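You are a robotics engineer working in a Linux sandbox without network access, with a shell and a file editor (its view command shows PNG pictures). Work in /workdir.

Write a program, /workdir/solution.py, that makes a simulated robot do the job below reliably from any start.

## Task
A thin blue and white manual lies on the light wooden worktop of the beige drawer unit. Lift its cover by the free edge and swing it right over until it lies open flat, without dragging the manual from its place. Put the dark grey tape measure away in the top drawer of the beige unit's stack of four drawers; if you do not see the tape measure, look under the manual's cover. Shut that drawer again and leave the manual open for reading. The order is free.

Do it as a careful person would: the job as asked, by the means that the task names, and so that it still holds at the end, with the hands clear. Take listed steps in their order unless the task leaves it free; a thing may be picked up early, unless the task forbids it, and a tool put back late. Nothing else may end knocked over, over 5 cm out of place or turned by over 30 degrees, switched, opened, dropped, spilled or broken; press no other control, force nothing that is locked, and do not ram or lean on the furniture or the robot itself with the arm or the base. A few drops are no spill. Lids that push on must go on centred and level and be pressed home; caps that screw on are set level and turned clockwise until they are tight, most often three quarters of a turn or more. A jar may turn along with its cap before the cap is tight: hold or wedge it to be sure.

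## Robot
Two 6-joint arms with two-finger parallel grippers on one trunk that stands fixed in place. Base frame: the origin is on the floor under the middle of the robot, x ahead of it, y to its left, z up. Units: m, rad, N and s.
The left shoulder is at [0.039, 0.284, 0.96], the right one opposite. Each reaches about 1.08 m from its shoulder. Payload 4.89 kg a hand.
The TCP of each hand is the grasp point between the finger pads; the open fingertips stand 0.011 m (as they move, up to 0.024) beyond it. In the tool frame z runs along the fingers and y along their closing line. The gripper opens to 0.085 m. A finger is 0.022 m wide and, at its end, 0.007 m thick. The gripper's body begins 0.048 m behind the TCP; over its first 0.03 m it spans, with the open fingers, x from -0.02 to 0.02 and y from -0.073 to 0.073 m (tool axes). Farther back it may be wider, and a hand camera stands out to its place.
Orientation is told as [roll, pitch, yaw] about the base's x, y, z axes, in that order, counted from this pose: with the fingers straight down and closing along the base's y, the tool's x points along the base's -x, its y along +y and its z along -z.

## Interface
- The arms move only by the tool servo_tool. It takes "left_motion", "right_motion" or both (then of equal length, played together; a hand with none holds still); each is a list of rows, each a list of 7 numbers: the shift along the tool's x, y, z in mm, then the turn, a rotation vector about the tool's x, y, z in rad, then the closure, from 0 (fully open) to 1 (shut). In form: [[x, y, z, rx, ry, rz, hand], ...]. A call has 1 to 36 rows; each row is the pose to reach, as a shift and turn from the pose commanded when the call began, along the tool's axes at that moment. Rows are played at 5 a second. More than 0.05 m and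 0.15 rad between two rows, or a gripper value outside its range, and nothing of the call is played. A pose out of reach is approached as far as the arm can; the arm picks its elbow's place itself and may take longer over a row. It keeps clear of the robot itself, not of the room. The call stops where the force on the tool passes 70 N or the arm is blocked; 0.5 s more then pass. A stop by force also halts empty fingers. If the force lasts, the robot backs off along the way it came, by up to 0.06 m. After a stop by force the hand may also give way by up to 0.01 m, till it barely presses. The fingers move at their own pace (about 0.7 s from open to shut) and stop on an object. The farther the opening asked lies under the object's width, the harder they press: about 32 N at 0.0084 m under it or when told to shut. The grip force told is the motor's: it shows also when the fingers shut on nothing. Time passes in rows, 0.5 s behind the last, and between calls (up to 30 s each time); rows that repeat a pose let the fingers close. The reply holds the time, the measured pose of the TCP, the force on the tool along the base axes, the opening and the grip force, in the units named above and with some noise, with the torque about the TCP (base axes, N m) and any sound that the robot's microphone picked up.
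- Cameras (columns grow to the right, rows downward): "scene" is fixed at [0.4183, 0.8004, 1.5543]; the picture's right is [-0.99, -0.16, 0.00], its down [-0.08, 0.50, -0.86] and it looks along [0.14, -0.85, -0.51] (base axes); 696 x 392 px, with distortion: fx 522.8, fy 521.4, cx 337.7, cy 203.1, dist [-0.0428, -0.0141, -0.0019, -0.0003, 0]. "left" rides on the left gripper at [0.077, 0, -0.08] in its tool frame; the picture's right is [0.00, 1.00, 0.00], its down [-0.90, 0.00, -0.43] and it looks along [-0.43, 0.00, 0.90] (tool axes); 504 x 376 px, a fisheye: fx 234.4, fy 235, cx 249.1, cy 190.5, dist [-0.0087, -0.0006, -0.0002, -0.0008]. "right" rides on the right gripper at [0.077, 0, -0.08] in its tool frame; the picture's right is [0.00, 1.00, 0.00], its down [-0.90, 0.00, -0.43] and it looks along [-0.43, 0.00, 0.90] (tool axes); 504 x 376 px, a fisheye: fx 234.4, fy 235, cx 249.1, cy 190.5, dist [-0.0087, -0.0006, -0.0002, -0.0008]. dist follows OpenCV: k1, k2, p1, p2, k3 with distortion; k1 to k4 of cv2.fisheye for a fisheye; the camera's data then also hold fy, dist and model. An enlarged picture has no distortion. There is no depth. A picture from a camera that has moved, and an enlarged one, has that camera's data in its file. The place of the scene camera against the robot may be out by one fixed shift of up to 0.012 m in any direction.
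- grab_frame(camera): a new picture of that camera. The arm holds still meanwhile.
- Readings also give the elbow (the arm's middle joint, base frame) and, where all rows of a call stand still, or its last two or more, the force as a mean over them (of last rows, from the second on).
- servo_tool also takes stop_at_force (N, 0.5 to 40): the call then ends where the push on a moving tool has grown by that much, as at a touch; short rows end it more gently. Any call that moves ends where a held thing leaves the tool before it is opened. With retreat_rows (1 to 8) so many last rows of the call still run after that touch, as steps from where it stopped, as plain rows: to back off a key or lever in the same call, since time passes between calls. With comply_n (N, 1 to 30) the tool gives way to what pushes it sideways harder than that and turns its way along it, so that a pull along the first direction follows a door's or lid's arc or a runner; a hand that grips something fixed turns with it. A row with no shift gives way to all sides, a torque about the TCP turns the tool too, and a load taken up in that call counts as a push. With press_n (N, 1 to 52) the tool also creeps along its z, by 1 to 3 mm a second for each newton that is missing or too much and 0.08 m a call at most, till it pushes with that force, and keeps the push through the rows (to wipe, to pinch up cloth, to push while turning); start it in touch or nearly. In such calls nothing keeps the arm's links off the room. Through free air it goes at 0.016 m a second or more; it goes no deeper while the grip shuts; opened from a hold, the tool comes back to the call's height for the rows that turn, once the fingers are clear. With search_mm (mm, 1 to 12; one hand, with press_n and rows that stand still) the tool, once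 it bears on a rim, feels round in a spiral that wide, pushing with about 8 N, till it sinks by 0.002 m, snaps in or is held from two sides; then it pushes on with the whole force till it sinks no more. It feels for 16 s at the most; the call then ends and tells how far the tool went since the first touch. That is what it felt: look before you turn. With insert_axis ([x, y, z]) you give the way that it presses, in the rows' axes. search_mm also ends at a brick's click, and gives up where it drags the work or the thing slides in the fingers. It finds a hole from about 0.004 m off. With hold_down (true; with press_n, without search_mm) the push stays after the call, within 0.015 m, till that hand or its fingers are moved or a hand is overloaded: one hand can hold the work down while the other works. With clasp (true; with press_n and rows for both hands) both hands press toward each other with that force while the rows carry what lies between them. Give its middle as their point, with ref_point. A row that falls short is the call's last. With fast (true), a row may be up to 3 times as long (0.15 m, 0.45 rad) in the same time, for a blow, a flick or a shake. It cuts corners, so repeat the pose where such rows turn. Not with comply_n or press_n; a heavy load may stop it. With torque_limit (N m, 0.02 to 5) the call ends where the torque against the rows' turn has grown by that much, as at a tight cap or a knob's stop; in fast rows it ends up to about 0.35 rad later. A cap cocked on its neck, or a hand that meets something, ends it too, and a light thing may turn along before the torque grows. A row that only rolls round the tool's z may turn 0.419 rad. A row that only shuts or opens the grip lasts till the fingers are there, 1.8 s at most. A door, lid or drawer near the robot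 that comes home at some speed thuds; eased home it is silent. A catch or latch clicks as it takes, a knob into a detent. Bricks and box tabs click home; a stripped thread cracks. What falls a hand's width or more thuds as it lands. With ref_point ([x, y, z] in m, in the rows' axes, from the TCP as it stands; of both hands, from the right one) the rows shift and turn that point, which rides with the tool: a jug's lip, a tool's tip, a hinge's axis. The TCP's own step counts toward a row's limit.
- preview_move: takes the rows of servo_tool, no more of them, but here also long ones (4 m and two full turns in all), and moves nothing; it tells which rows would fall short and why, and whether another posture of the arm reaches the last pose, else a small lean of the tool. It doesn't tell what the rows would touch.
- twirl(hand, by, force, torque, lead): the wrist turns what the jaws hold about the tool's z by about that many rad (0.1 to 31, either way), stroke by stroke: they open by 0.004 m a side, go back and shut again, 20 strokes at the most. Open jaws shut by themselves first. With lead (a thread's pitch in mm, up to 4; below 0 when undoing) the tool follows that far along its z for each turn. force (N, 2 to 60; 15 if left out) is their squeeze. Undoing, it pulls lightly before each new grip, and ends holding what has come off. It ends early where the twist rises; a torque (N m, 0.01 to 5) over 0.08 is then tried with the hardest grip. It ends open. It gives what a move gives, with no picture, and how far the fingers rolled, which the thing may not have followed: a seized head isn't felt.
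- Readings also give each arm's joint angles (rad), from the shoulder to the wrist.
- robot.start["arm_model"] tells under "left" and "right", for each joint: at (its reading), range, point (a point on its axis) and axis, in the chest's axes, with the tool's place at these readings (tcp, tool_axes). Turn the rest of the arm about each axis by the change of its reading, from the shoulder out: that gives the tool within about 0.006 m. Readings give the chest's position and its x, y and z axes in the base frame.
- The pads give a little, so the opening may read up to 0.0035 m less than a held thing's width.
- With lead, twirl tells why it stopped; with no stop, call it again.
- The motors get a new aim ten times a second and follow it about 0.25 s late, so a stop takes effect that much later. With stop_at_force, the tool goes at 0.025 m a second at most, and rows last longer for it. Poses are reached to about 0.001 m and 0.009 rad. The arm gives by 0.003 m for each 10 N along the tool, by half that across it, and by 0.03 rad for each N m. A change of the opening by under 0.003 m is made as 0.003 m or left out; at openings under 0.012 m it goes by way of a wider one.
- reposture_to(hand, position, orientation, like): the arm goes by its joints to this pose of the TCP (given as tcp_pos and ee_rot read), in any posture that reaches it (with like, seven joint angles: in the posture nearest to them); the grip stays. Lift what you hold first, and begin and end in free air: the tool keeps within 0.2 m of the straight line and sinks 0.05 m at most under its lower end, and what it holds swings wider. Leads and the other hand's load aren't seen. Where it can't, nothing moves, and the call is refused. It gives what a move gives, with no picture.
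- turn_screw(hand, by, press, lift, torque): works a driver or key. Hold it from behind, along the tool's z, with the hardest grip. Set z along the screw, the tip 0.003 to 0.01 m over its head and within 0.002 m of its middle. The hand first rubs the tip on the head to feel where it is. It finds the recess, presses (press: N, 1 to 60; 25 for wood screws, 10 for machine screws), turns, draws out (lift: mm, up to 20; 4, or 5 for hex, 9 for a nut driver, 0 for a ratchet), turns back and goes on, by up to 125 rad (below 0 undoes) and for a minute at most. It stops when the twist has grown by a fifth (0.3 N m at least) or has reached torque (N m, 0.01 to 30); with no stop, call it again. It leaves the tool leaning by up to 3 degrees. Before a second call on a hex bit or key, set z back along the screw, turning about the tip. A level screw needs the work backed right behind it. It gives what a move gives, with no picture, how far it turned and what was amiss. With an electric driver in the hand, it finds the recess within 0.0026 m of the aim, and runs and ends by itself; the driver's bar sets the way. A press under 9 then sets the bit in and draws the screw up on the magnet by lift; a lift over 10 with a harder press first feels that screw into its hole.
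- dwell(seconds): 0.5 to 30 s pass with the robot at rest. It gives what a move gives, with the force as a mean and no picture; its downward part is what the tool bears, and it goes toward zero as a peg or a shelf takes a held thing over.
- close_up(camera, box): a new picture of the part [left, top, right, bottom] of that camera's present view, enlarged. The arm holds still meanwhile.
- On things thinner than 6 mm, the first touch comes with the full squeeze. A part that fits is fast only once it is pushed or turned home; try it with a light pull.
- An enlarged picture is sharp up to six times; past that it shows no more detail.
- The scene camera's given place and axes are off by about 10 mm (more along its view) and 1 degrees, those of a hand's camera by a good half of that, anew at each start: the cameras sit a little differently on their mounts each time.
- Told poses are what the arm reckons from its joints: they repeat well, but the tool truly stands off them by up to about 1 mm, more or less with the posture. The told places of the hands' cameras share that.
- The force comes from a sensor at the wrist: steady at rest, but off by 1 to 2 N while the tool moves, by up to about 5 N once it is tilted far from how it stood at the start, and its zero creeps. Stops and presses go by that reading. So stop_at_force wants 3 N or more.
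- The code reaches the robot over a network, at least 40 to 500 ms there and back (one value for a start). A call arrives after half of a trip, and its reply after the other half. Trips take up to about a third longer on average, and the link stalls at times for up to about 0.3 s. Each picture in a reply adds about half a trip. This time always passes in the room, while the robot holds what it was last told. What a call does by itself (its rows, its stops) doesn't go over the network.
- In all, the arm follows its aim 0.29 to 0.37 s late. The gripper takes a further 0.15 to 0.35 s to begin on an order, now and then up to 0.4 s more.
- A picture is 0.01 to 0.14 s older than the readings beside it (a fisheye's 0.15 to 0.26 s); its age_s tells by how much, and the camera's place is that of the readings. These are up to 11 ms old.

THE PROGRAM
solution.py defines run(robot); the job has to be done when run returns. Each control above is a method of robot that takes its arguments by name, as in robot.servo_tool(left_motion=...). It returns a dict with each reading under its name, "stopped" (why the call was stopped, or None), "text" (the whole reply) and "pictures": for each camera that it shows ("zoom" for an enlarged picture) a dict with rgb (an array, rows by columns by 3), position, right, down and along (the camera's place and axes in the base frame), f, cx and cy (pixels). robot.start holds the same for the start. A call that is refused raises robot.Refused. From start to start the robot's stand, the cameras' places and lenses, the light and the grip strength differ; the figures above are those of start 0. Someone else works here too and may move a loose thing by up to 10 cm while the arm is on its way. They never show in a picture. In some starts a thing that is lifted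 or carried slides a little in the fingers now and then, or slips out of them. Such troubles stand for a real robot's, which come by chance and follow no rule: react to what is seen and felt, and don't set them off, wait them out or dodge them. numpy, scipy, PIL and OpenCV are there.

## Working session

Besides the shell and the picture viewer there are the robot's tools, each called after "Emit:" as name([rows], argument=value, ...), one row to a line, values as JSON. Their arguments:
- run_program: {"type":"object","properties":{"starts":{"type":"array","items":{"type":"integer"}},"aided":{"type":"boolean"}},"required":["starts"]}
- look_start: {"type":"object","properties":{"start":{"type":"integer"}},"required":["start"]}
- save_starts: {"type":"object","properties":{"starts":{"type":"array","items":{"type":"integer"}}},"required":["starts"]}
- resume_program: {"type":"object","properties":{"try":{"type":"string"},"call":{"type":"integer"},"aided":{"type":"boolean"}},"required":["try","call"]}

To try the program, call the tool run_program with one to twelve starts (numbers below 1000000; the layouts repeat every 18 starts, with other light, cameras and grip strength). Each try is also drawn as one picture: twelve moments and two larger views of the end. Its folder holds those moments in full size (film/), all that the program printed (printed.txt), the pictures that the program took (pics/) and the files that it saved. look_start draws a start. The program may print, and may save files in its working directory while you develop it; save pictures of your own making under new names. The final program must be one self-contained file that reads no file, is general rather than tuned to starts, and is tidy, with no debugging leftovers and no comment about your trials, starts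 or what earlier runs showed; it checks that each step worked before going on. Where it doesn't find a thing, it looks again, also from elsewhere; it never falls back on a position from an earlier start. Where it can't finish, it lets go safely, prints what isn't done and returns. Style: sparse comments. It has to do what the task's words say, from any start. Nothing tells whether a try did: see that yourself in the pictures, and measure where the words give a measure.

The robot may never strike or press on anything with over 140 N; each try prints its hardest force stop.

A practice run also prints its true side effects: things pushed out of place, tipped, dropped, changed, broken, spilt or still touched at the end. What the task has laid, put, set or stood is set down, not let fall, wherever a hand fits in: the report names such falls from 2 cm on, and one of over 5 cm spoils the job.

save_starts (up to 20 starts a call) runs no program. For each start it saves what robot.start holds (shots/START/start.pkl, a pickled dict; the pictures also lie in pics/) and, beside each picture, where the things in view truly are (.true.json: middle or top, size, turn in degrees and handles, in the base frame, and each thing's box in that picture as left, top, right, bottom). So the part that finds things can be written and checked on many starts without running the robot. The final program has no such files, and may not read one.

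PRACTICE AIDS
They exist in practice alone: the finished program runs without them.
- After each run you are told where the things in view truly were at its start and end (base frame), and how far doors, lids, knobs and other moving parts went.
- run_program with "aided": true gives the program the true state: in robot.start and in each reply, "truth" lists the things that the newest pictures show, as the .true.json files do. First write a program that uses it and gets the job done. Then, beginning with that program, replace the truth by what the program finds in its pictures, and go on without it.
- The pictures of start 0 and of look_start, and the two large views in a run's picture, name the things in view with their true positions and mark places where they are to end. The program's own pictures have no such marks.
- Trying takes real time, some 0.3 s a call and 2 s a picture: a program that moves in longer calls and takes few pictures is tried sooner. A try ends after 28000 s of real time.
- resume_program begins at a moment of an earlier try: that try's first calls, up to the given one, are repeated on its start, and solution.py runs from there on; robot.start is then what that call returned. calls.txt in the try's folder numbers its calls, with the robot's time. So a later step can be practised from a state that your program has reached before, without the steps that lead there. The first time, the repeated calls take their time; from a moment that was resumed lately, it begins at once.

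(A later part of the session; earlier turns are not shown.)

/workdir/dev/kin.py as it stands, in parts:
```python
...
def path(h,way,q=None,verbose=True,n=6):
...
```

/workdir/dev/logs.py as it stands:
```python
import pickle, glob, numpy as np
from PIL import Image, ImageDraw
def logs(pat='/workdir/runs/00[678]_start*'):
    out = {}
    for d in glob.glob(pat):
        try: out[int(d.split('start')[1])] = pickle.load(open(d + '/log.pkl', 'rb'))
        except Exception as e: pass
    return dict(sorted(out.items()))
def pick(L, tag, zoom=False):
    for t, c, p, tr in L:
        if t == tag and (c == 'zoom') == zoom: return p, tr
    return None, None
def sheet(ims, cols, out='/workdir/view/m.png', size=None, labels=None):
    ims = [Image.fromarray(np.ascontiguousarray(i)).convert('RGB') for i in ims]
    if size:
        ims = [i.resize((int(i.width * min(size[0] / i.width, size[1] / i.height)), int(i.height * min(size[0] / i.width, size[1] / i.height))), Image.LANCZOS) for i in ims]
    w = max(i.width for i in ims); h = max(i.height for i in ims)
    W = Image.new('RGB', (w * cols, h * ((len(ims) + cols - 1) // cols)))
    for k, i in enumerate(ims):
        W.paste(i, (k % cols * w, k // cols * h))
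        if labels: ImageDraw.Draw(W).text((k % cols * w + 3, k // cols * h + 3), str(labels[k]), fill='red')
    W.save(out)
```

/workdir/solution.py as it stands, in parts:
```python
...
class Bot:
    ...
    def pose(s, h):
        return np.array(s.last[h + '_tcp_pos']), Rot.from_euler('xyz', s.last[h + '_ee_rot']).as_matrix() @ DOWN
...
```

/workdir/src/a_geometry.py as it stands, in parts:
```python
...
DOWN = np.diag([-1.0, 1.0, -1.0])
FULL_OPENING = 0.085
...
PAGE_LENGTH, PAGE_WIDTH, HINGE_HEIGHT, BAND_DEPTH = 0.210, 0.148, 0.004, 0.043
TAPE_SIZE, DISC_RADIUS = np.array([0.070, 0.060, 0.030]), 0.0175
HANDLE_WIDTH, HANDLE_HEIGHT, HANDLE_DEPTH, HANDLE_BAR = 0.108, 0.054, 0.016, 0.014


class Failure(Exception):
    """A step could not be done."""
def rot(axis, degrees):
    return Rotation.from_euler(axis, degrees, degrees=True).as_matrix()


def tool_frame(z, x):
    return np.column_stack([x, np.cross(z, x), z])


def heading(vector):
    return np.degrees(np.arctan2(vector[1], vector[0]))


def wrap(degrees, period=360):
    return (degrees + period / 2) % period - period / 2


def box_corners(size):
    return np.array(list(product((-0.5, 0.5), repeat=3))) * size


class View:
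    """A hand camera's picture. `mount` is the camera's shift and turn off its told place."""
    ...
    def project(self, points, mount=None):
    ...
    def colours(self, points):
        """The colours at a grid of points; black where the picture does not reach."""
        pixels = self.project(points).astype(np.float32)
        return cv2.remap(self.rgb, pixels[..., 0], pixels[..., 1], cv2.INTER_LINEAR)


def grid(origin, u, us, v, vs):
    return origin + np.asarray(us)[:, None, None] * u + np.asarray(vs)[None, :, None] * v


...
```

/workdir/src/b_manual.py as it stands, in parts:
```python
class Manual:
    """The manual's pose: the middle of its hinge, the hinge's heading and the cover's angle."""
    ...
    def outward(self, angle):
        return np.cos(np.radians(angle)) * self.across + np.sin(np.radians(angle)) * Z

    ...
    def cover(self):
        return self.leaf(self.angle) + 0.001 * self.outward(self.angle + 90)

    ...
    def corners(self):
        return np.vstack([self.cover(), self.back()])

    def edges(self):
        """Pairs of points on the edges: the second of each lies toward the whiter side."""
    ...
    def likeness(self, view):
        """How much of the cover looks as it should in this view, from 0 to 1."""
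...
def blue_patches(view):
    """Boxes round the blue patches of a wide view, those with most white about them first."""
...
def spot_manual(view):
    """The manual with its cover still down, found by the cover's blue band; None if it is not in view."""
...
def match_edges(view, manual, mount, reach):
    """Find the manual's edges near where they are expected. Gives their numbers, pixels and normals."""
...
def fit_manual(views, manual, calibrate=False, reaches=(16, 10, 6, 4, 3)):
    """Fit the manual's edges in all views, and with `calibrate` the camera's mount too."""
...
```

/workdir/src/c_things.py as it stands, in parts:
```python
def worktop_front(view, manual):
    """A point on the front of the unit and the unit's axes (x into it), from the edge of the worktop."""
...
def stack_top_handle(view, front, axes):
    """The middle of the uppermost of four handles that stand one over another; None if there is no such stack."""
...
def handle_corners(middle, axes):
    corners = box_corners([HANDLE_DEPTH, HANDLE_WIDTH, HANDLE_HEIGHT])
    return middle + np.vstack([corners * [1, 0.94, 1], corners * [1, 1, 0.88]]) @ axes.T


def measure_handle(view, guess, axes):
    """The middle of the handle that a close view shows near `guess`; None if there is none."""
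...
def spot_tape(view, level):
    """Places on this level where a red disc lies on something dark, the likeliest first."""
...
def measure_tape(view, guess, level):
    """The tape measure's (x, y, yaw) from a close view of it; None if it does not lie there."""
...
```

View /workdir/view/m.png

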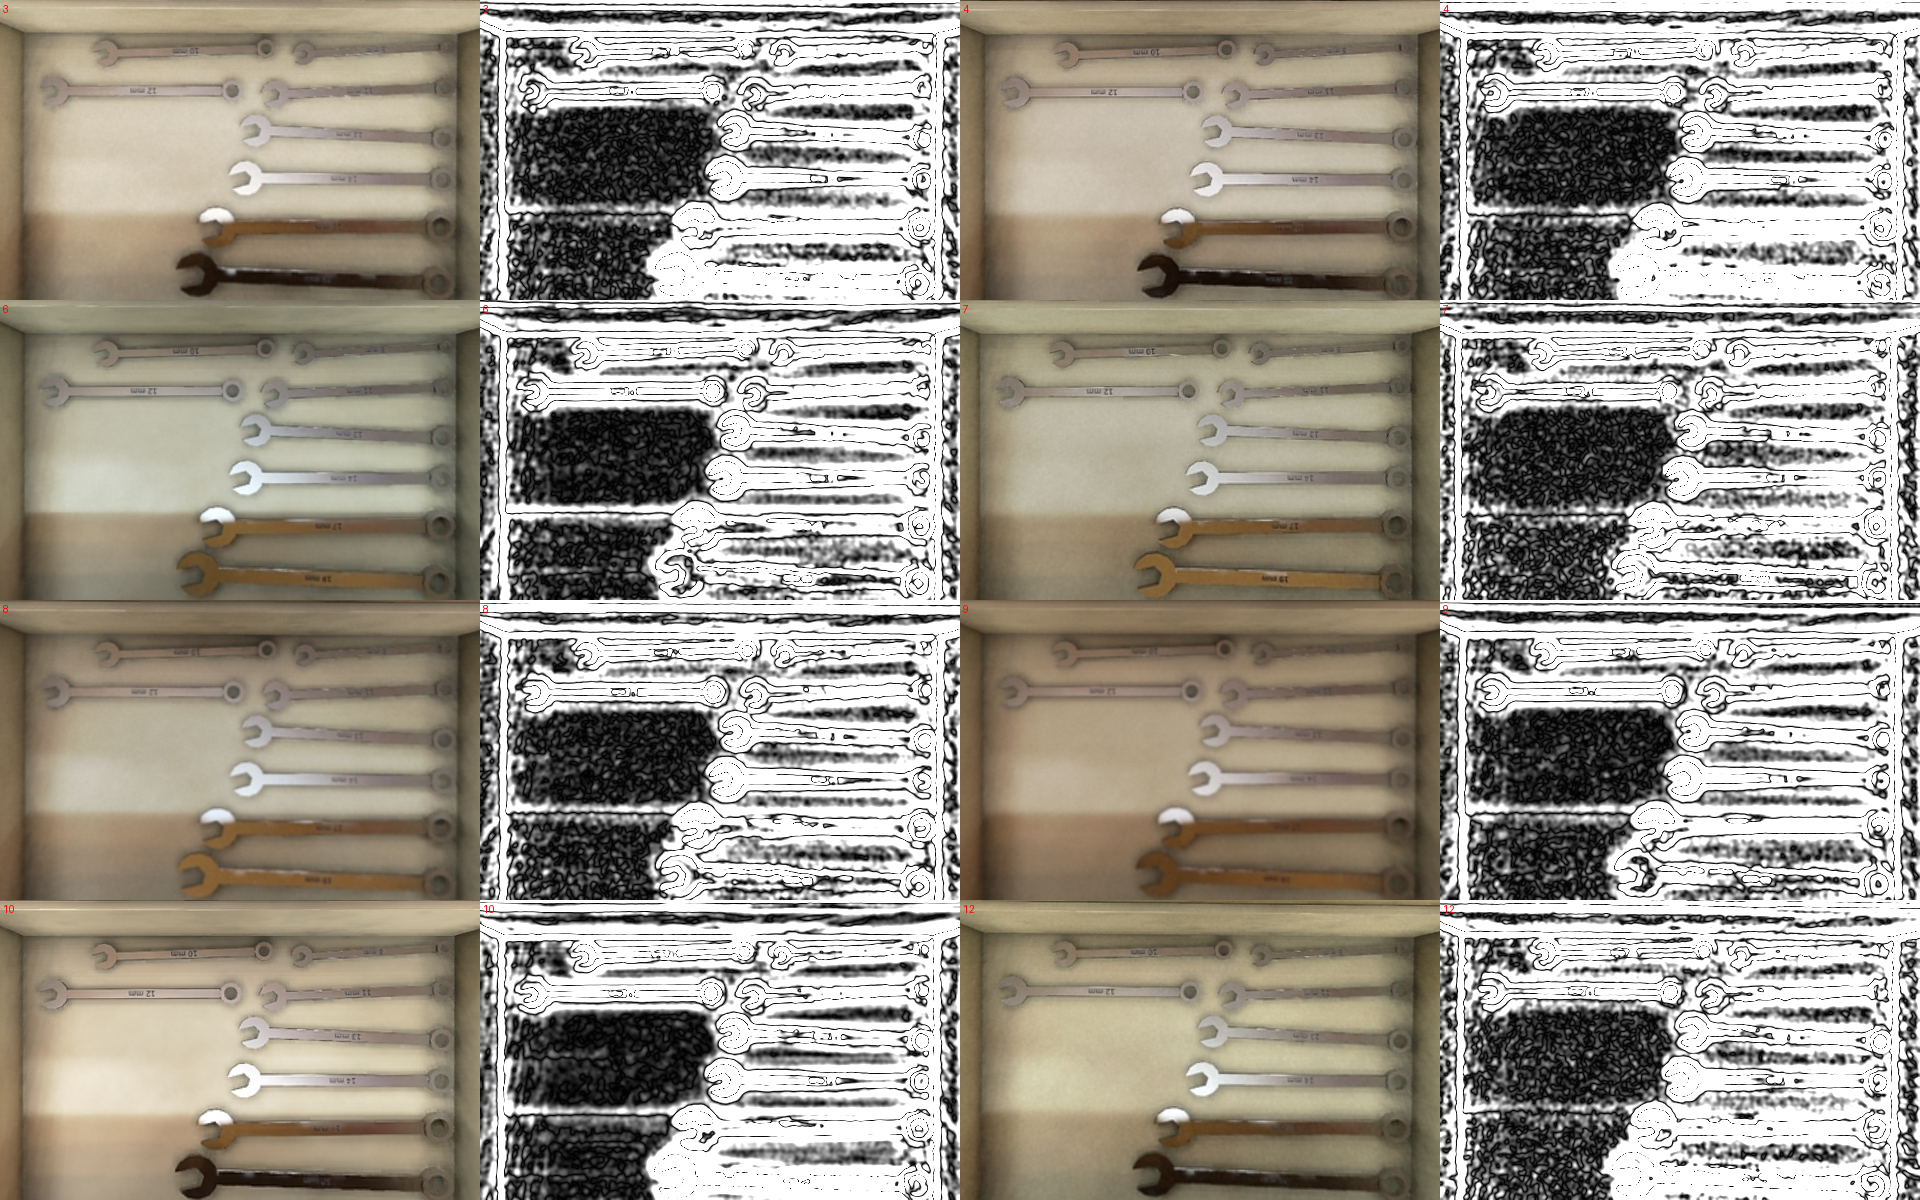

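```bash
cd /workdir; head -c 600 runs/008_start11/calls.txt; ls runs/008_start11
python3 - <<'E'
s=open('src/a_geometry.py').read()
s=s.replace("HANDLE_WIDTH, HANDLE_HEIGHT, HANDLE_DEPTH, HANDLE_BAR = 0.108, 0.054, 0.016, 0.014\n","HANDLE_WIDTH, HANDLE_HEIGHT, HANDLE_DEPTH, HANDLE_BAR = 0.108, 0.054, 0.016, 0.014\nDRAWER_WIDTH, FLOOR_BELOW_BAR = 0.43, 0.074\n")
open('src/a_geometry.py','w').write(s)
s=open('src/b_manual.py').read()
s+='''

def lies_in_place(view, manual):
    """Whether the side and the head of the manual's back leaf are where they were measured."""
    found, pixels, _ = match_edges(view, manual, view.mount, 8)
    close = found[np.linalg.norm(pixels - view.project(manual.edges()[found, 0]), axis=1) < 6]
    return all((close // 16 == side).sum() >= 6 for side in (3, 4))
'''
open('src/b_manual.py','w').write(s)
s=open('src/c_things.py').read()
s+='''

def clearest_spot(view, origin, axes, depths, sides):
    """The middle of the barest piece of a pale floor, within these ranges from `origin`; None if all is taken."""
    step, margin = 0.001, 0.06
    points = grid(origin, axes[:, 0], np.arange(depths[0] - margin, depths[1] + margin, step),
                  axes[:, 1], np.arange(sides[0] - margin, sides[1] + margin, step))
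    rgb = view.colours(points)
    shade = np.log(rgb.mean(-1) + 20)
    clutter = np.minimum(np.abs(gaussian_filter(shade, 1.5) - gaussian_filter(shade, 4)) / 0.02, 1)
    clutter[rgb.mean(-1) < 60] = 1
    border = int(margin / step)
    inner = np.s_[border:-border, border:-border]
    load = gaussian_filter(cv2.blur(clutter, (100, 80)), 8)[inner]
    best = np.unravel_index(load.argmin(), load.shape)
    return points[inner][best] if load[best] < 0.6 else None
'''
open('src/c_things.py','w').write(s)
E
cat > src/d_arm.py <<'E'


class Arm:
    """One arm with its gripper and camera. A waypoint is (position, rotation) or (position, rotation, closure)."""

    def __init__(self, robot, side):
        self.robot, self.side = robot, side
        self.mount = np.zeros(6)
        self.read(robot.start)
        self.aim, self.attitude = self.position, self.rotation
        self.closure = max(0.0, 1 - self.width / FULL_OPENING)

    def read(self, reply):
        self.position = np.array(reply[f"{self.side}_tcp_pos"])
        self.rotation = Rotation.from_euler("xyz", reply[f"{self.side}_ee_rot"]).as_matrix() @ DOWN
        self.force = np.array(reply[f"{self.side}_force"])
        self.width = reply[f"{self.side}_gripper_width"]

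    def poses(self, waypoints, step):
        position, rotation, closure = self.aim, self.attitude, self.closure
        poses = []
        for goal, turned, *grip in waypoints:
            closure = grip[0] if grip else closure
            shift, turn = goal - position, Rotation.from_matrix(rotation.T @ turned).as_rotvec()
            count = max(1, int(np.ceil(max(np.linalg.norm(shift) / step, np.linalg.norm(turn) / 0.12))))
            poses += [(position + share * shift, rotation @ Rotation.from_rotvec(share * turn).as_matrix(), closure)
                      for share in np.arange(1, count + 1) / count]
            position, rotation = position + shift, turned
        return poses

    def motion(self, poses):
        rows = [[*(1000 * (position - self.aim) @ self.attitude),
                 *Rotation.from_matrix(self.attitude.T @ rotation).as_rotvec(), closure]
                for position, rotation, closure in poses]
        return {f"{self.side}_motion": np.array(rows, float).tolist()}

    def can_reach(self, *waypoints):
        reply = self.robot.preview_move(**self.motion(self.poses(waypoints, 0.045)[-36:]))
        return "fall short" not in reply["text"]

    def move(self, *waypoints, step=0.04, **options):
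        """Go through the waypoints. Gives True if the last was reached; else `stopped` tells why not."""
        poses = self.poses(waypoints, step)
        for first in range(0, len(poses), 36):
            part = poses[first:first + 36]
            reply = self.robot.servo_tool(**self.motion(part), **options)
            self.read(reply)
            self.aim, self.attitude, self.closure = part[-1]
            self.stopped = reply["stopped"]
            lag = Rotation.from_matrix(self.attitude.T @ self.rotation).magnitude()
            give = 0.006 + 0.0005 * np.linalg.norm(self.force)
            if not self.stopped and (np.linalg.norm(self.position - self.aim) > give or lag > 0.12):
                self.stopped = "out of reach"
            if self.stopped:
                self.aim, self.attitude = self.position, self.rotation
                return False
        return True

    def travel(self, *waypoints, step=0.04):
        """Go through free air, where the pose that is read also corrects the pose believed to be commanded."""
        if not self.move(*waypoints, step=step):
            raise Failure(f"the {self.side} arm was stopped: {self.stopped}")
        lag = Rotation.from_matrix(self.attitude.T @ self.rotation).as_rotvec()
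        self.aim = (self.aim + self.position) / 2
        self.attitude = self.attitude @ Rotation.from_rotvec(lag / 2).as_matrix()

    def touch(self, shift, force, step=0.02):
        """Go straight by `shift` until something pushes back with `force`. Gives True at a touch."""
        start, attitude = self.aim, self.attitude
        if self.move((start + shift, attitude), step=step, stop_at_force=force) or "as was asked" not in self.stopped:
            return False
        self.aim = start + shift * ((self.position - start) @ shift) / (shift @ shift)
        self.attitude = attitude
        return True

    def grip(self, closure):
        self.move(*[(self.aim, self.attitude, closure)] * 3)

    def holds(self, width, tolerance):
        return self.closure == 1 and abs(self.width - width) < tolerance

    def reposture(self, position, rotation, joints):
        orientation = Rotation.from_matrix(rotation @ DOWN).as_euler("xyz").tolist()
        self.read(self.robot.reposture_to(hand=self.side, position=list(position), orientation=orientation, like=joints))
        self.aim, self.attitude = self.position, self.rotation

    def look(self):
        return View(self.robot.grab_frame(camera=self.side)["pictures"][self.side], self.mount)

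    def zoom(self, view, pixels, margin=12):
        """An enlarged picture of the part of the present view that holds these pixels."""
        low = np.clip(pixels.min(0) - margin, 0, view.size - 40)
        high = np.clip(pixels.max(0) + margin, low + 39, view.size - 1)
        reply = self.robot.close_up(camera=self.side, box=[int(value) for value in (*low, *high)])
        return View(reply["pictures"]["zoom"], self.mount)

    def look_at(self, points, margin=12):
        view = self.look()
        return self.zoom(view, view.project(points), margin)
E
cat > src/e_job.py <<'E'


class Job:
    """The left hand works the manual and the tape measure, the right hand the drawer."""

    OVERLOOK = rot("y", -15) @ DOWN
    LEFT_LOOKOUTS = ([0.52, 0.22, 1.2], [0.56, 0.05, 1.22], [0.56, 0.40, 1.22], [0.66, 0.16, 1.16])
    RIGHT_LOOKOUTS = ([0.42, -0.20, 1.15], [0.42, -0.06, 1.10], [0.42, -0.38, 1.10])
    LEVEL_POSITION, LEVEL_JOINTS = [0.5, -0.2, 1.05], [0.35, 0.1, 0.0, 2.1, 0.7, -1.9, -1.57]
    ROUND_BAR, TAPE_GRIP_HEIGHT = 0.64, 0.026
    OPENING, LEAST_OPENING = 0.28, 0.25

    def __init__(self, robot):
        self.left, self.right = Arm(robot, "left"), Arm(robot, "right")
        self.manual = self.survey = self.front = self.axes = self.bar = self.shut_at = None
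        self.opening = 0.0
        self.drawer_moved = False

    # The manual

    def open_manual(self):
        for _ in range(5):
            self.find_manual()
            if self.pinch_cover():
                self.swing_cover()
                if self.lies_open():
                    return
        raise Failure("the cover does not lie open")

    def find_manual(self):
        for lookout in self.LEFT_LOOKOUTS * 2:
            self.left.travel((lookout, self.OVERLOOK, 0))
            self.survey = self.left.look()
            for box in blue_patches(self.survey)[:3]:
                view = self.left.zoom(self.survey, box, 0)
                manual = spot_manual(view)
                if manual:
                    if self.measure_manual(fit_manual([view], manual)[0]):
                        return
                    break
        raise Failure("the manual is not to be seen")

    def measure_manual(self, manual):
        """Fit the manual in three views from different sides, which also calibrates the left camera."""
        views = []
        for offset, turn in (([-0.12, -0.08, 0.16], rot("x", 15) @ rot("y", -20)),
                             ([-0.11, 0.0, 0.17], rot("z", -40) @ rot("y", -15)),
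                             ([-0.10, 0.08, 0.14], rot("x", -40) @ rot("y", -25))):
            self.left.travel((manual.cover().mean(0) + offset, turn @ DOWN))
            views.append(self.left.look_at(manual.corners(), 20))
        manual, mount, agreement = fit_manual(views, manual, True, (30, 20, 12, 8, 5, 4, 3))
        if agreement < 0.7:
            return False
        self.manual, self.left.mount, self.survey.mount = manual, mount, mount
        return True

    def on_cover(self, angle, radius=PAGE_WIDTH - 0.002):
        """The hand's pose for a pinch on the free edge, with the cover at this angle."""
        manual = self.manual
        position = manual.hinge - 0.05 * manual.along + radius * manual.outward(angle) + 0.001 * Z
        return position, manual.axes @ rot("x", angle - 90) @ rot("y", -30) @ DOWN

    def pinch_cover(self):
        arm, angle = self.left, self.manual.angle
        if angle < 15:
            raise Failure("there is no room for a finger under the cover")
        ready, rotation = self.on_cover(angle, PAGE_WIDTH + 0.052)
        ready = ready - 0.03 * self.manual.along
        arm.travel((ready, rotation, 0.5))
        if lies_in_place(arm.look(), self.manual):
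            if arm.move(self.on_cover(angle), step=0.015, stop_at_force=6):
                arm.move(*[(arm.aim, rotation, closure) for closure in (0.6, 0.7, 0.8, 0.9, 1, 1, 1)])
                if arm.holds(0.003, 0.0023):
                    return True
            arm.grip(0.5)
        arm.travel((ready, rotation), (ready + 0.12 * Z, rotation))
        return False

    def swing_cover(self):
        """Swing the cover past upright, then let it down on one open finger."""
        arm, manual = self.left, self.manual
        swung = arm.move(*[self.on_cover(angle) for angle in np.linspace(manual.angle, 120, 24)])
        arm.grip(0.8)
        position, rotation = arm.aim, arm.attitude
        if swung:
            aside = rotation[:, 1] * FULL_OPENING / 2

            def lowered(angle, closure=0.0):
                return self.on_cover(angle, PAGE_WIDTH - 0.005)[0] + aside * (1 - closure), rotation, closure

            swung = arm.move(*[lowered(120, closure) for closure in np.linspace(0.7, 0, 8)],
                             *[lowered(angle) for angle in np.linspace(120, 173, 16)])
        if swung:
            arm.move((arm.aim - 0.025 * manual.across, rotation), step=0.004)
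            arm.travel((arm.aim + 0.1 * Z - 0.03 * manual.along, rotation))
        else:
            clear = arm.aim - 0.05 * arm.attitude[:, 2]
            arm.travel((clear, arm.attitude), (clear + 0.08 * Z, arm.attitude))

    def lies_open(self):
        manual = Manual([*self.manual.pose[:4], 178])
        for offset in ([-0.06, 0.03, 0.2], [-0.1, -0.04, 0.22]):
            self.left.travel((manual.hinge + offset, self.OVERLOOK, 0))
            view = self.left.look_at(manual.corners(), 25)
            seen, _, agreement = fit_manual([view], manual, reaches=(24, 16, 10, 6, 4, 3))
            if agreement > 0.55 and seen.angle > 171 and seen.likeness(view) > 0.7:
                self.manual = seen
                return True
        return False

    # The drawer

    def find_handle(self):
        unit = worktop_front(self.survey, self.manual)
        for lookout in self.LEFT_LOOKOUTS:
            if unit is None:
                self.left.travel((lookout, self.OVERLOOK))
                unit = worktop_front(self.left.look(), self.manual)
        if unit is None:
            raise Failure("the front of the unit is not to be seen")
        self.front, self.axes = unit
        for lookout in self.RIGHT_LOOKOUTS:
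            self.right.travel((lookout, self.OVERLOOK, 0))
            handle = stack_top_handle(self.right.look(), *unit)
            if handle is not None:
                return handle
        raise Failure("the stack of four drawers is not to be seen")

    def facing_drawer(self, roll=180, tilt=0):
        """The hand's rotation toward the drawer; at a roll of 0 or 180 the fingers close vertically."""
        return self.axes @ rot("y", tilt) @ rot("x", roll) @ tool_frame(X, Y)

    def measure_bar(self, handle, rolls):
        """The handle's upper bar, from two views half a turn apart, in which the camera's mount error cancels."""
        stand = handle - 0.16 * self.axes[:, 0] + 0.015 * Z
        middles = []
        for roll in rolls:
            self.right.travel((stand, self.facing_drawer(roll), 0))
            if roll % 180 == 0:
                view = self.right.look_at(handle_corners(handle, self.axes), 40)
                middles.append(measure_handle(view, handle, self.axes))
        if any(middle is None for middle in middles) or np.linalg.norm(middles[0] - middles[1]) > 0.05:
            return None
        return np.mean(middles, 0) + (HANDLE_HEIGHT - HANDLE_BAR) / 2 * Z

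    def open_drawer(self):
        handle = self.find_handle()
        self.right.reposture(self.LEVEL_POSITION, self.facing_drawer(0), self.LEVEL_JOINTS)
        for attempt in range(4):
            rolls = (180, 90, 0, 90, 180) if attempt else (0, 90, 180)
            self.bar = self.measure_bar(handle - 0.008 * attempt * self.axes[:, 0], rolls)
            if self.bar is not None and self.take_handle() and self.pull_drawer():
                return
            self.shut_drawer()
        raise Failure("the drawer did not come open")

    def take_handle(self):
        arm, into = self.right, self.axes[:, 0]
        arm.travel((self.bar - 0.075 * into, self.facing_drawer(), self.ROUND_BAR))
        self.resting_force = arm.force
        if arm.touch(0.08 * into, 5):
            self.shut_at = arm.position
            arm.move((arm.aim - 0.0015 * into, arm.attitude))
            arm.grip(1)
            if arm.holds(HANDLE_BAR, 0.004):
                return True
            arm.grip(self.ROUND_BAR)
        arm.travel((self.bar - 0.1 * into, self.facing_drawer()))
        return False

    def pull_drawer(self):
        """Pull in short stretches that give way sideways; near the trunk the hand has to tilt."""
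        arm, into = self.right, self.axes[:, 0]
        self.drawer_moved, self.opening, tilt = True, 0.0, 0
        while self.opening < self.OPENING - 0.005:
            stretch = min(0.05 if self.opening else 0.03, self.OPENING - self.opening)
            push = arm.force - self.resting_force
            goal = arm.aim - stretch * into + 0.0001 * (push - into * (push @ into))
            if not arm.can_reach((goal - 0.01 * into, arm.attitude)):
                if self.opening > self.LEAST_OPENING or tilt > 15:
                    break
                tilt = 20 if tilt else 13
                arm.grip(self.ROUND_BAR)
                self.tilt_at_bar(tilt)
                self.resting_force = arm.force
                arm.grip(1)
            else:
                arm.move((goal, arm.attitude), step=0.01 if self.opening else 0.0015)
                self.opening += stretch
            if arm.stopped or not arm.holds(HANDLE_BAR, 0.004):
                self.opening = 0.0
                break
        arm.grip(self.ROUND_BAR)
        return self.opening > self.LEAST_OPENING

    def tilt_at_bar(self, tilt):
        """Tilt the open hand about its fingertips."""
        arm, rotation = self.right, self.facing_drawer(tilt=tilt)
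        tips = arm.aim + 0.016 * arm.attitude[:, 2] - 0.003 * self.axes[:, 0]
        arm.travel((tips - 0.016 * rotation[:, 2], rotation))

    def shut_drawer(self):
        if not self.drawer_moved:
            return
        arm, into = self.right, self.axes[:, 0]
        arm.grip(self.ROUND_BAR)

        def gap():
            return (self.shut_at - arm.position) @ into

        if gap() > 0.13:
            arm.move((arm.aim + 0.015 * into, arm.attitude), step=0.004)
            arm.move((arm.aim + (gap() - 0.1) * into, arm.attitude), step=0.01)
        self.tilt_at_bar(0)
        if gap() > 0.02:
            arm.move((self.shut_at - 0.02 * into, self.facing_drawer()), step=0.008)
        for force in (25, 35, 40):
            arm.touch((gap() + 0.02) * into, force, step=0.0015)
            if gap() < 0.002:
                self.drawer_moved = False
                break
        arm.travel((arm.aim - 0.12 * into, arm.attitude))
        if self.drawer_moved:
            raise Failure("the drawer does not go home")

    # The tape measure

    def stow_tape(self):
        if self.manual is None:
            raise Failure("the worktop is not known")
        if self.find_tape() is None:
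            raise Failure("the tape measure is not to be seen")
        self.open_drawer()
        spot = self.find_spot()
        for _ in range(6):
            tape = self.find_tape()
            if tape is None:
                break
            if self.pick_tape(tape) and self.set_in_drawer(spot):
                break
            self.let_go()
        if not self.tape_in_drawer():
            raise Failure("the tape measure is not seen in the drawer")

    def find_tape(self):
        level = self.manual.hinge[2]
        for offset in ([-0.06, 0.04, 0.2], [-0.18, -0.12, 0.22], [-0.16, 0.2, 0.22], [-0.02, -0.1, 0.22]):
            self.left.travel((self.manual.hinge + offset, self.OVERLOOK, 0))
            view = self.left.look()
            for guess in spot_tape(view, level)[:3]:
                tape = measure_tape(self.left.zoom(view, view.project(guess + box_corners([0.12, 0.12, 0.04]))), guess, level)
                if tape is not None:
                    return tape
        return None

    def pick_tape(self, tape):
        arm, level = self.left, self.manual.hinge[2]
        for _ in range(3):
            grasp = np.array([tape[0], tape[1], level + self.TAPE_GRIP_HEIGHT])
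            rotation = rot("z", tape[2]) @ rot("y", -20) @ DOWN
            arm.travel((grasp - 0.065 * rotation[:, 2], rotation, 0))
            view = arm.look()
            seen = next((measure_tape(view, guess, level) for guess in spot_tape(view, level)), None)
            if seen is None:
                return False
            settled = np.linalg.norm(seen[:2] - tape[:2]) < 0.006 and abs(wrap(seen[2] - tape[2], 180)) < 6
            tape = seen
            if settled:
                break
        grasp[:2] = tape[:2]
        if not settled or not arm.move((grasp, rotation), step=0.02, stop_at_force=6):
            return False
        arm.grip(1)
        return (arm.holds(TAPE_SIZE[1], 0.006) and arm.move((grasp + 0.025 * Z, rotation), step=0.01)
                and arm.holds(TAPE_SIZE[1], 0.006))

    def drawer_floor(self):
        """The point of the open drawer's floor level that lies under the handle."""
        into = self.axes[:, 0]
        return self.bar + into * ((self.shut_at - self.bar) @ into + 0.014 - self.opening) - FLOOR_BELOW_BAR * Z

    def look_into_drawer(self, side):
        floor = self.drawer_floor()
        self.left.travel((floor + self.axes @ [0.18, side, 0.31], DOWN, 0))
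        return self.left.look_at(floor + (box_corners([0.24, DRAWER_WIDTH, 0]) + 0.15 * X) @ self.axes.T)

    def find_spot(self):
        """A bare place that leaves the hand and its camera room from the drawer's walls and the worktop."""
        depths, reach = (0.155, self.opening - 0.08), DRAWER_WIDTH / 2 - 0.095
        for side in (-0.05, 0.05):
            spot = clearest_spot(self.look_into_drawer(side), self.drawer_floor(), self.axes, depths, (-reach, reach))
            if spot is not None:
                return spot
        raise Failure("no bare place is seen in the drawer")

    def set_in_drawer(self, spot):
        arm = self.left
        rotation, height = self.axes @ rot("y", -20) @ DOWN, arm.aim[2] * Z
        brink = self.bar + 0.05 * self.axes[:, 0]
        if not arm.move((brink * [1, 1, 0] + height, rotation), (spot * [1, 1, 0] + height, rotation),
                        (spot + (self.TAPE_GRIP_HEIGHT + 0.035) * Z, rotation), step=0.025):
            return False
        if not arm.holds(TAPE_SIZE[1], 0.012) or not arm.touch(-0.06 * Z, 4):
            return False
        arm.grip(0.1)
        arm.travel((arm.aim + 0.22 * Z, rotation))
        return True

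    def tape_in_drawer(self):
        floor = self.drawer_floor()
        for side in (-0.05, 0.05):
            for place in spot_tape(self.look_into_drawer(side), floor[2]):
                depth, across, _ = (place - floor) @ self.axes
                if 0.03 < depth < 0.4 and abs(across) < DRAWER_WIDTH / 2:
                    return True
        return False

    # The end of a step

    def let_go(self):
        """Set down what the left hand holds, and lift it clear."""
        arm = self.left
        if arm.closure == 1 and arm.width > 0.02:
            arm.touch(-0.25 * Z, 4)
        if arm.closure > 0.1:
            arm.grip(0.1)
        if self.manual and arm.aim[2] < self.manual.worktop + 0.15:
            arm.move((arm.aim * [1, 1, 0] + (self.manual.worktop + 0.15) * Z, arm.attitude))

    def check_manual(self):
        if self.manual and not self.lies_open():
            raise Failure("the manual is not seen lying open")


def run(robot):
    job = Job(robot)
    steps = (("opening the manual", job.open_manual),
             ("putting the tape measure away", job.stow_tape),
             ("leaving the manual open", job.check_manual),
             ("shutting the drawer", job.shut_drawer))
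    for name, step in steps:
        try:
            step()
        except (Failure, robot.Refused) as reason:
            print(f"Not done: {name}: {reason}")
            job.let_go()
E
cat > dev/wrap.py <<'E'


_run = run
def run(robot):
    import pickle, time, traceback
    out = open('out.txt', 'w'); pics = []
    import inspect
    class Rec:
        Refused = robot.Refused; start = robot.start
        def __getattr__(s, name):
            def call(**kw):
                who = '<'.join(f.function for f in inspect.stack()[1:6] if f.function not in ('run', '_run', '<module>', '<listcomp>', '<genexpr>'))
                r = getattr(robot, name)(**kw)
                h = 'left' if 'left_motion' in kw or 'left' in (kw.get('hand'), kw.get('camera')) else 'right'
                if h + '_tcp_pos' in r and name != 'preview_move':
                    print(name[:5], h, who, 't', r['t'], r[h + '_tcp_pos'], 'rot', r[h + '_ee_rot'], 'F', r[h + '_force'], 'w', r[h + '_gripper_width'], (r['stopped'] or '')[:90], r.get('heard') or '', file=out, flush=True)
                else: print(name[:5], h, who, r['text'][:110].replace('\n', ' ') if name == 'preview_move' else len(pics), file=out, flush=True)
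                for c, p in r.get('pictures', {}).items(): pics.append((who, c, p, r.get('truth')))
                return r
            return call
    g = globals(); np.set_printoptions(precision=4, suppress=True, linewidth=200)
    def spy(n):
        f = g[n]
        def w(*a, **k):
            r = f(*a, **k)
            show = lambda x: x.pose if isinstance(x, Manual) else x
            print('   =', n, *([show(x) for x in r] if isinstance(r, tuple) else [show(r)]), file=out, flush=True) if n != 'worktop_front' or r is None else print('   =', n, r[0], heading(r[1][:, 0]), file=out)
            return r
        g[n] = w
    saved = {n: g[n] for n in ('spot_manual', 'fit_manual', 'lies_in_place', 'worktop_front', 'stack_top_handle', 'measure_handle', 'spot_tape', 'measure_tape', 'clearest_spot')}
    for n in saved: spy(n)
    try: _run(Rec())
    finally:
        g.update(saved); pickle.dump(pics, open('pics.pkl', 'wb'))
E
cat > dev/build.sh <<'E'
#!/bin/sh
cd /workdir
cat src/a_geometry.py src/b_manual.py src/c_things.py src/d_arm.py src/e_job.py > solution.py
[ "$1" = dev ] && cat dev/wrap.py >> solution.py
python3 -m py_compile solution.py && wc -l solution.py
E
chmod +x dev/build.sh; dev/build.sh dev
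cat > /tmp/a.py <<'E'
import sys,time; sys.path.insert(0,'dev')
from logs import *
exec(''.join(open('src/%s.py'%n).read() for n in ('a_geometry','b_manual','c_things')))
np.set_printoptions(precision=3,suppress=True,linewidth=200)
L=logs(); MT=pickle.load(open('/tmp/mt.pkl','rb'))
for s in range(1,13):
    v=View(pick(L[s],'pregrasp')[0],MT[s][1]); m=MT[s][0]
    print(s,[int(lies_in_place(v,Manual(m+[dx,dy,0,0,0]))) for dx,dy in ((0,0),(.002,0),(0,.002),(-.002,0),(0,-.002),(.008,0),(-.008,0),(0,.008),(0,-.008),(.03,0),(-.03,0),(0,.03),(0,-.03))],end=' ')
    v=View(pick(L[s],'open')[0],MT[s][1]); o,_,ag=fit_manual([v],Manual([*m[:4],178]),reaches=(12,8,6,4,3)); print(o.pose-m*[1,1,1,1,0],round(ag,2),o.likeness(v),end=' ')
    if s in (3,4,6,7,8,9,10,12):
        p,tr=pick(L[s],'drawer',True); h=np.array(tr['beige unit top drawer']['handles'][0]); f=h-.074*Z
        print(clearest_spot(View(p,MT[s][1]),f,np.eye(3),(.155,.2),(-.12,.12))-f,end='')
    print()
E
python3 /tmp/a.py
```

```text
1 1.4 s servo_tool
2 2.9 s servo_tool
3 3.0 s grab_frame
4 3.2 s close_up
5 3.4 s grab_frame
6 6.2 s servo_tool
7 6.3 s grab_frame
8 6.5 s close_up
9 8.7 s servo_tool
10 8.8 s grab_frame
11 9.0 s close_up
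12 11.7 s servo_tool
13 11.8 s grab_frame
14 11.9 s close_up
15 13.5 s servo_tool
16 13.7 s grab_frame
17 15.5 s servo_tool
18 15.6 s grab_frame
19 19.1 s servo_tool
20 24.3 s servo_tool
21 24.4 s grab_frame
22 29.9 s servo_tool
23 30.0 s grab_frame
24 32.0 s servo_tool
25 34.4 s servo_tool
26 34.5 s grab_frame
27 39.5 s reposture_to
28 41.7 s servo_tool
29 41.8 s grab_frame
30 42.0 s close_ucalls.txt
film
film.png
log.pkl
out.txt
pics
printed.txt
solution.py
888 solution.py
1 [1, 1, 1, 1, 1, 0, 0, 0, 1, 0, 0, 0, 0] [ -0.002  -0.001   0.002  -0.436 177.768] 0.98 1.0 
2 [1, 1, 1, 1, 1, 0, 0, 0, 1, 0, 0, 0, 0] [ -0.003   0.002   0.002  -0.077 177.378] 1.0 1.0 
3 [1, 1, 1, 1, 1, 0, 0, 0, 1, 0, 0, 0, 0] [ -0.001  -0.      0.002  -0.425 178.56 ] 0.99 1.0 [ 0.157 -0.102  0.   ]
4 [1, 1, 1, 1, 1, 0, 0, 0, 1, 0, 0, 0, 0] [ -0.002  -0.002   0.002  -0.522 178.785] 1.0 1.0 [ 0.158 -0.092  0.   ]
5 [1, 1, 1, 1, 1, 0, 0, 0, 1, 0, 0, 0, 0] [ -0.002  -0.      0.002  -0.57  178.322] 1.0 1.0 
6 [1, 1, 1, 1, 1, 0, 0, 0, 1, 0, 0, 0, 0] [ -0.003  -0.      0.003  -0.226 178.65 ] 1.0 1.0 [ 0.157 -0.106  0.   ]
7 [1, 1, 1, 1, 1, 0, 0, 0, 1, 0, 0, 0, 0] [  0.     -0.001   0.003   0.024 178.171] 1.0 1.0 [ 0.158 -0.116  0.   ]
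8 [1, 1, 1, 1, 1, 0, 1, 0, 1, 0, 0, 0, 0] [ -0.002   0.001   0.002  -0.765 178.054] 1.0 1.0 [ 0.157 -0.088  0.   ]
9 [1, 1, 1, 1, 1, 0, 0, 0, 1, 0, 0, 0, 0] [ -0.001   0.      0.003  -0.27  178.085] 1.0 1.0 [ 0.157 -0.102  0.   ]
10 [1, 1, 1, 1, 1, 0, 0, 0, 1, 0, 0, 0, 0] [ -0.001   0.009   0.002  -0.18  178.597] 0.97 1.0 [ 0.159 -0.101  0.   ]
11 [1, 1, 1, 1, 1, 0, 0, 0, 1, 0, 0, 0, 0] [ -0.002   0.      0.003  -0.387 178.314] 1.0 1.0 
12 [1, 1, 1, 1, 1, 0, 0, 0, 1, 0, 0, 0, 0] [ -0.003   0.001   0.001  -0.382 178.48 ] 1.0 1.0 [ 0.157 -0.095  0.   ]
```

```bash
cd /workdir; python3 - <<'E'
s=open('src/e_job.py').read()
s=s.replace("                self.manual = seen\n                return True","                return True")
open('src/e_job.py','w').write(s)
E
dev/build.sh dev
```

```text
887 solution.py
```

Emit:
run_program(starts=[21])

```text
start 21: the program ran to its end; ended at 145 s after 86 calls; force stops 0; side effects: none; picture: runs/009_start21/film.png
truly, at the start (base frame, m): manual cover middle [0.88, 0.139, 0.924], turned to 32.7 degrees (shut 0.0, open 178.0); beige unit top drawer middle [0.902, -0.161, 0.742], slid to 0.0 (shut 0.0, open 0.4); tape measure middle [0.888, 0.155, 0.899], turned 0.0 degrees
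truly, at the end (base frame, m): manual cover middle [0.88, -0.001, 0.888], turned to 178.0 degrees (shut 0.0, open 178.0); beige unit top drawer middle [0.902, -0.161, 0.742], slid to -0.0 (shut 0.0, open 0.4); tape measure middle [0.869, -0.254, 0.728], turned 9.0 degrees; manual middle [0.88, 0.147, 0.882], turned 90.0 degrees; spanner middle [0.831, -0.055, 0.716], turned -92.0 degrees; box middle [1.1, 0.04, 0.96], turned -90.0 degrees; spanner middle [0.875, -0.06, 0.716], turned -90.0 degrees; spanner middle [0.922, -0.076, 0.716], turned -89.0 degrees; beige unit second drawer middle [0.904, -0.161, 0.606], slid to 0.0 (shut 0.0, open 0.4); lower right rack top row first drawer middle [1.236, 0.146, 1.056], slid to 0.0 (shut 0.0, open 0.122); upper right rack bottom row first drawer middle [1.236, 0.146, 1.125], slid to -0.0 (shut 0.0, open 0.122); lower right rack top row second drawer middle [1.236, 0.035, 1.056], slid to 0.0 (shut 0.0, open 0.122); upper right rack bottom row second drawer middle [1.236, 0.035, 1.125], slid to 0.0 (shut 0.0, open 0.122); lower right rack third row first drawer middle [1.236, 0.146, 1.005], slid to -0.0 (shut 0.0, open 0.122); upper right rack second row first drawer middle [1.236, 0.146, 1.176], slid to 0.0 (shut 0.0, open 0.122); lower right rack third row second drawer middle [1.236, 0.035, 1.005], slid to -0.0 (shut 0.0, open 0.122)
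truly, parts that move: manual cover turns from 0 (shut) to 178 (open) degrees: 32.7 at the start, 32.7 to 178 on the way, 178 at the end; beige unit top drawer slides from 0 (shut) to 400 (open) mm: 0 at the start, 0 to 277.4 on the way, -0 at the end; beige unit wide drawer slides from 0 (shut) to 400 (open) mm: 0 at the start, 0 to 0 on the way, 0 at the end; lower left rack third row third drawer slides from 0 (shut) to 122 (open) mm: -0 at the start, -0 to -0 on the way, -0 at the end; lower left rack second row third drawer slides from 0 (shut) to 122 (open) mm: 0 at the start, 0 to 0 on the way, 0 at the end; lower left rack top row third drawer slides from 0 (shut) to 122 (open) mm: -0 at the start, -0 to -0 on the way, -0 at the end; lower right rack third row first drawer slides from 0 (shut) to 122 (open) mm: -0 at the start, -0 to -0 on the way, -0 at the end; lower left rack bottom row third drawer slides from 0 (shut) to 122 (open) mm: 0 at the start, 0 to 0 on the way, 0 at the end
```

```bash
cd /workdir; cat runs/009_start21/printed.txt; cut -c1-230 runs/009_start21/out.txt | sed 's/<stow_tape//; s/<open_manual//; s/move<travel/travel/; s/the force on the tool changed by as much.*/TOUCH/' | grep -v "^grab\|^close"
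```

```text
servo left travel<find_manual t 1.4 [0.5198, 0.2203, 1.1995] rot [-0.002, -0.262, 0.0] F [-0.8, 0.8, -0.3] w 0.0853  
   = spot_manual [ 0.8884  0.0755  0.8908 -0.3127 32.1909]
   = fit_manual [ 0.8768  0.0783  0.8999 -0.1548 32.9762] [0. 0. 0. 0. 0. 0.] 0.88125
servo left travel<measure_manual<find_manual t 4.7 [0.7567, 0.0594, 1.1005] rot [0.276, -0.339, -0.089] F [0.0, 1.8, 0.4] w 0.0853  
servo left travel<measure_manual<find_manual t 7.4 [0.7672, 0.14, 1.1117] rot [0.003, -0.262, -0.7] F [-0.2, 1.4, -0.2] w 0.0853  
servo left travel<measure_manual<find_manual t 10.5 [0.7773, 0.2201, 1.0813] rot [-0.747, -0.33, 0.29] F [-1.8, 3.0, -0.7] w 0.0853  
   = fit_manual [ 0.879   0.0752  0.8834 -0.1124 33.0525] [-0.0038 -0.0039  0.0106  0.0118  0.0018  0.0049] 0.8583333333333334
servo left travel<pinch_cover t 13.7 [0.7996, 0.2431, 0.9935] rot [-1.054, -0.274, 0.445] F [-1.6, 4.8, -0.9] w 0.0428  
   = lies_in_place True
servo left move<pinch_cover t 17.3 [0.8285, 0.1973, 0.9637] rot [-1.054, -0.274, 0.445] F [-2.1, 5.2, -1.0] w 0.0428  
servo left move<pinch_cover t 20.7 [0.8285, 0.1972, 0.9636] rot [-1.053, -0.274, 0.445] F [-2.2, 5.6, -1.0] w 0.0022  
servo left move<swing_cover t 26.4 [0.8286, 0.0022, 1.011] rot [0.585, -0.447, -0.276] F [0.3, 2.5, -1.6] w 0.0022  
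servo left move<grip<swing_cover t 28.2 [0.8285, 0.0022, 1.0108] rot [0.584, -0.447, -0.286] F [0.4, 2.4, -0.2] w 0.0169  
servo left move<swing_cover t 33.9 [0.8285, -0.0302, 0.9229] rot [0.584, -0.447, -0.281] F [0.4, 2.6, -0.1] w 0.0853  
servo left move<swing_cover t 36.1 [0.8284, -0.0553, 0.9231] rot [0.584, -0.447, -0.281] F [0.7, 3.1, -0.1] w 0.0853  
servo left travel<swing_cover t 37.6 [0.7984, -0.0549, 1.0229] rot [0.584, -0.447, -0.283] F [0.7, 3.3, -0.5] w 0.0853  
servo left travel<lies_open t 40.4 [0.8197, 0.1043, 1.0839] rot [0.001, -0.262, 0.003] F [-0.2, 1.7, -0.1] w 0.0853  
   = fit_manual [  0.8787   0.0726   0.8858  -0.2919 178.2636] [-0.0038 -0.0039  0.0106  0.0118  0.0018  0.0049] 1.0
servo left travel<find_tape t 43.0 [0.8181, 0.1149, 1.0836] rot [0.001, -0.262, 0.003] F [0.1, 0.7, -0.2] w 0.0853  
   = spot_tape [array([0.8796, 0.1509, 0.9134])]
   = measure_tape [0.8777 0.1514 1.2106]
   = worktop_front [0.6918 0.1492 0.8804] 0.034793528483342655
servo right travel<find_handle<open_drawer t 45.0 [0.42, -0.2004, 1.1507] rot [-0.001, -0.258, 0.001] F [-0.8, 0.1, 1.6] w 0.0853  
   = stack_top_handle [ 0.692  -0.1718  0.7724]
repos right reposture<open_drawer t 50.2 [0.5002, -0.2001, 1.05] rot [1.569, 0.002, -1.567] F [-3.0, -4.5, 7.4] w 0.0853  
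servo right travel<measure_bar<open_drawer t 52.5 [0.5324, -0.1724, 0.787] rot [1.576, -0.004, -1.574] F [-3.7, -5.2, 7.4] w 0.0853  
   = measure_handle [ 0.6949 -0.1585  0.7608]
servo right travel<measure_bar<open_drawer t 56.8 [0.5322, -0.1725, 0.7872] rot [-0.033, 1.569, 3.107] F [-2.3, -4.8, 7.5] w 0.0853  
servo right travel<measure_bar<open_drawer t 60.4 [0.5321, -0.1723, 0.7878] rot [-1.572, 0.002, 1.571] F [-2.9, -5.1, 8.0] w 0.0853  
   = measure_handle [ 0.6976 -0.1596  0.7744]
servo right travel<take_handle<open_drawer t 63.0 [0.6212, -0.1592, 0.7874] rot [-1.573, -0.003, 1.569] F [-3.3, -5.2, 7.0] w 0.031  
servo right move<touch<take_handle<open_drawer t 66.4 [0.6772, -0.1592, 0.7874] rot [-1.573, -0.003, 1.569] F [-2.5, -4.8, 7.3] w 0.031 stopped in row 4 (right hand): TOUCH
servo right move<take_handle<open_drawer t 67.4 [0.6757, -0.159, 0.7871] rot [-1.573, -0.003, 1.569] F [-3.4, -4.9, 6.7] w 0.031  
servo right move<grip<take_handle<open_drawer t 69.3 [0.6757, -0.159, 0.7871] rot [-1.573, -0.002, 1.569] F [-3.3, -5.1, 6.9] w 0.014  
previ right can_reach<pull_drawer<open_drawer every row is in reach
servo right move<pull_drawer<open_drawer t 74.4 [0.6477, -0.1589, 0.7873] rot [-1.573, 0.0, 1.569] F [0.9, -6.8, 7.3] w 0.014  
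previ right can_reach<pull_drawer<open_drawer every row is in reach
servo right move<pull_drawer<open_drawer t 76.6 [0.5966, -0.1589, 0.7874] rot [-1.573, 0.0, 1.569] F [1.0, -4.5, 7.8] w 0.014  
previ right can_reach<pull_drawer<open_drawer every row is in reach
servo right move<pull_drawer<open_drawer t 78.8 [0.5468, -0.1591, 0.7873] rot [-1.571, 0.0, 1.569] F [1.7, -3.3, 7.8] w 0.014  
previ right can_reach<pull_drawer<open_drawer every row is in reach
servo right move<pull_drawer<open_drawer t 81.0 [0.4964, -0.1593, 0.7874] rot [-1.569, 0.0, 1.569] F [1.1, -6.1, 7.5] w 0.014  
previ right can_reach<pull_drawer<open_drawer right hand would fall short: row 2 (row 2: the arm would meet the robot's body; short by 0.028 m and 0.0 rad; 
servo right move<grip<pull_drawer<open_drawer t 83.0 [0.4959, -0.1593, 0.7876] rot [-1.569, 0.0, 1.569] F [-2.9, -4.4, 7.8] w 0.031  
servo right travel<tilt_at_bar<pull_drawer<open_drawer t 84.2 [0.4929, -0.1589, 0.7919] rot [-1.344, -0.002, 1.571] F [-2.9, -4.9, 6.0] w 0.031  
servo right move<grip<pull_drawer<open_drawer t 86.1 [0.4929, -0.1589, 0.7918] rot [-1.346, 0.002, 1.571] F [-3.3, -4.9, 6.5] w 0.0155  
previ right can_reach<pull_drawer<open_drawer every row is in reach
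servo right move<pull_drawer<open_drawer t 88.3 [0.4448, -0.1589, 0.7916] rot [-1.35, 0.001, 1.571] F [1.3, -2.4, 6.1] w 0.0155  
previ right can_reach<pull_drawer<open_drawer every row is in reach
servo right move<pull_drawer<open_drawer t 90.5 [0.3948, -0.1591, 0.7916] rot [-1.351, 0.002, 1.569] F [0.9, -2.6, 5.8] w 0.0155  
servo right move<grip<pull_drawer<open_drawer t 92.8 [0.3948, -0.1591, 0.7916] rot [-1.351, 0.002, 1.571] F [-3.1, -4.6, 6.1] w 0.0302  
servo left travel<look_into_drawer<find_spot t 95.9 [0.5915, -0.2092, 1.0228] rot [0.004, -0.002, 0.003] F [0.5, -0.3, 0.2] w 0.0853  
   = clearest_spot [ 0.5693 -0.2571  0.7136]
servo left travel<find_tape t 99.5 [0.8199, 0.1149, 1.0832] rot [-0.002, -0.255, 0.0] F [-0.5, 1.7, -0.2] w 0.0853  
   = spot_tape [array([0.8816, 0.1524, 0.9134])]
   = measure_tape [0.878  0.1514 1.116 ]
servo left travel<pick_tape t 101.7 [0.8562, 0.1513, 0.9701] rot [-0.002, -0.349, 0.021] F [-0.2, 1.8, 0.5] w 0.0853  
   = spot_tape [array([0.8821, 0.1508, 0.9134])]
   = measure_tape [0.8787 0.1514 1.6877]
servo left move<pick_tape t 105.4 [0.8793, 0.152, 0.9091] rot [-0.002, -0.349, 0.021] F [-0.1, 2.2, 0.4] w 0.0853  
servo left move<grip<pick_tape t 107.5 [0.8797, 0.1518, 0.9091] rot [-0.002, -0.349, 0.021] F [-0.7, 1.9, -0.3] w 0.0605  
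servo left move<pick_tape t 108.9 [0.8797, 0.1521, 0.9335] rot [-0.002, -0.349, 0.021] F [0.1, 1.6, -0.2] w 0.0601  
servo left move<set_in_drawer t 115.7 [0.5704, -0.257, 0.7734] rot [0.0, -0.353, 0.0] F [0.1, 1.9, -1.7] w 0.0608  
servo left move<touch<set_in_drawer t 117.4 [0.5705, -0.2566, 0.7626] rot [0.0, -0.353, -0.002] F [-0.5, 2.1, -0.7] w 0.0608 stopped in row 2 (left hand): TOUCH
servo left move<grip<set_in_drawer t 119.2 [0.5706, -0.2565, 0.7626] rot [0.0, -0.353, 0.0] F [-0.7, 2.3, 0.3] w 0.077  
servo left travel<set_in_drawer t 121.2 [0.5696, -0.2565, 0.9822] rot [-0.002, -0.353, 0.0] F [-0.7, 1.9, -0.6] w 0.077  
servo left travel<look_into_drawer<tape_in_drawer t 122.7 [0.5915, -0.2094, 1.0237] rot [0.0, -0.002, -0.002] F [0.1, 0.2, 0.0] w 0.0853  
   = spot_tape [array([ 0.5748, -0.2558,  0.7436])]
servo left travel<lies_open<check_manual t 126.0 [0.8187, 0.1061, 1.0835] rot [0.002, -0.258, -0.002] F [0.9, 0.6, -0.3] w 0.0853  
   = fit_manual [  0.8788   0.0724   0.8865  -0.2441 178.4997] [-0.0038 -0.0039  0.0106  0.0118  0.0018  0.0049] 1.0
servo right move<grip<shut_drawer t 128.1 [0.3948, -0.159, 0.7916] rot [-1.351, 0.002, 1.571] F [-3.3, -4.2, 6.3] w 0.0302  
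servo right move<shut_drawer t 129.7 [0.4083, -0.1589, 0.7917] rot [-1.353, 0.002, 1.572] F [-7.4, -3.4, 7.1] w 0.0302  
servo right move<shut_drawer t 134.0 [0.5768, -0.159, 0.7929] rot [-1.353, 0.002, 1.57] F [-6.8, -4.1, 6.6] w 0.0302  
servo right travel<tilt_at_bar<shut_drawer t 135.2 [0.5757, -0.1592, 0.7896] rot [-1.574, 0.002, 1.571] F [-2.7, -4.2, 7.5] w 0.0302  
servo right move<shut_drawer t 138.3 [0.6565, -0.1592, 0.7882] rot [-1.576, 0.004, 1.571] F [-7.4, -3.4, 8.4] w 0.0302  
servo right move<touch<shut_drawer t 143.4 [0.6764, -0.1592, 0.7866] rot [-1.576, 0.004, 1.571] F [-7.5, -4.1, 5.7] w 0.0248 stopped in row 22 (right hand): TOUCH
servo right travel<shut_drawer t 144.8 [0.5582, -0.1594, 0.788] rot [-1.574, 0.004, 1.573] F [-3.3, -4.2, 7.8] w 0.031  
```

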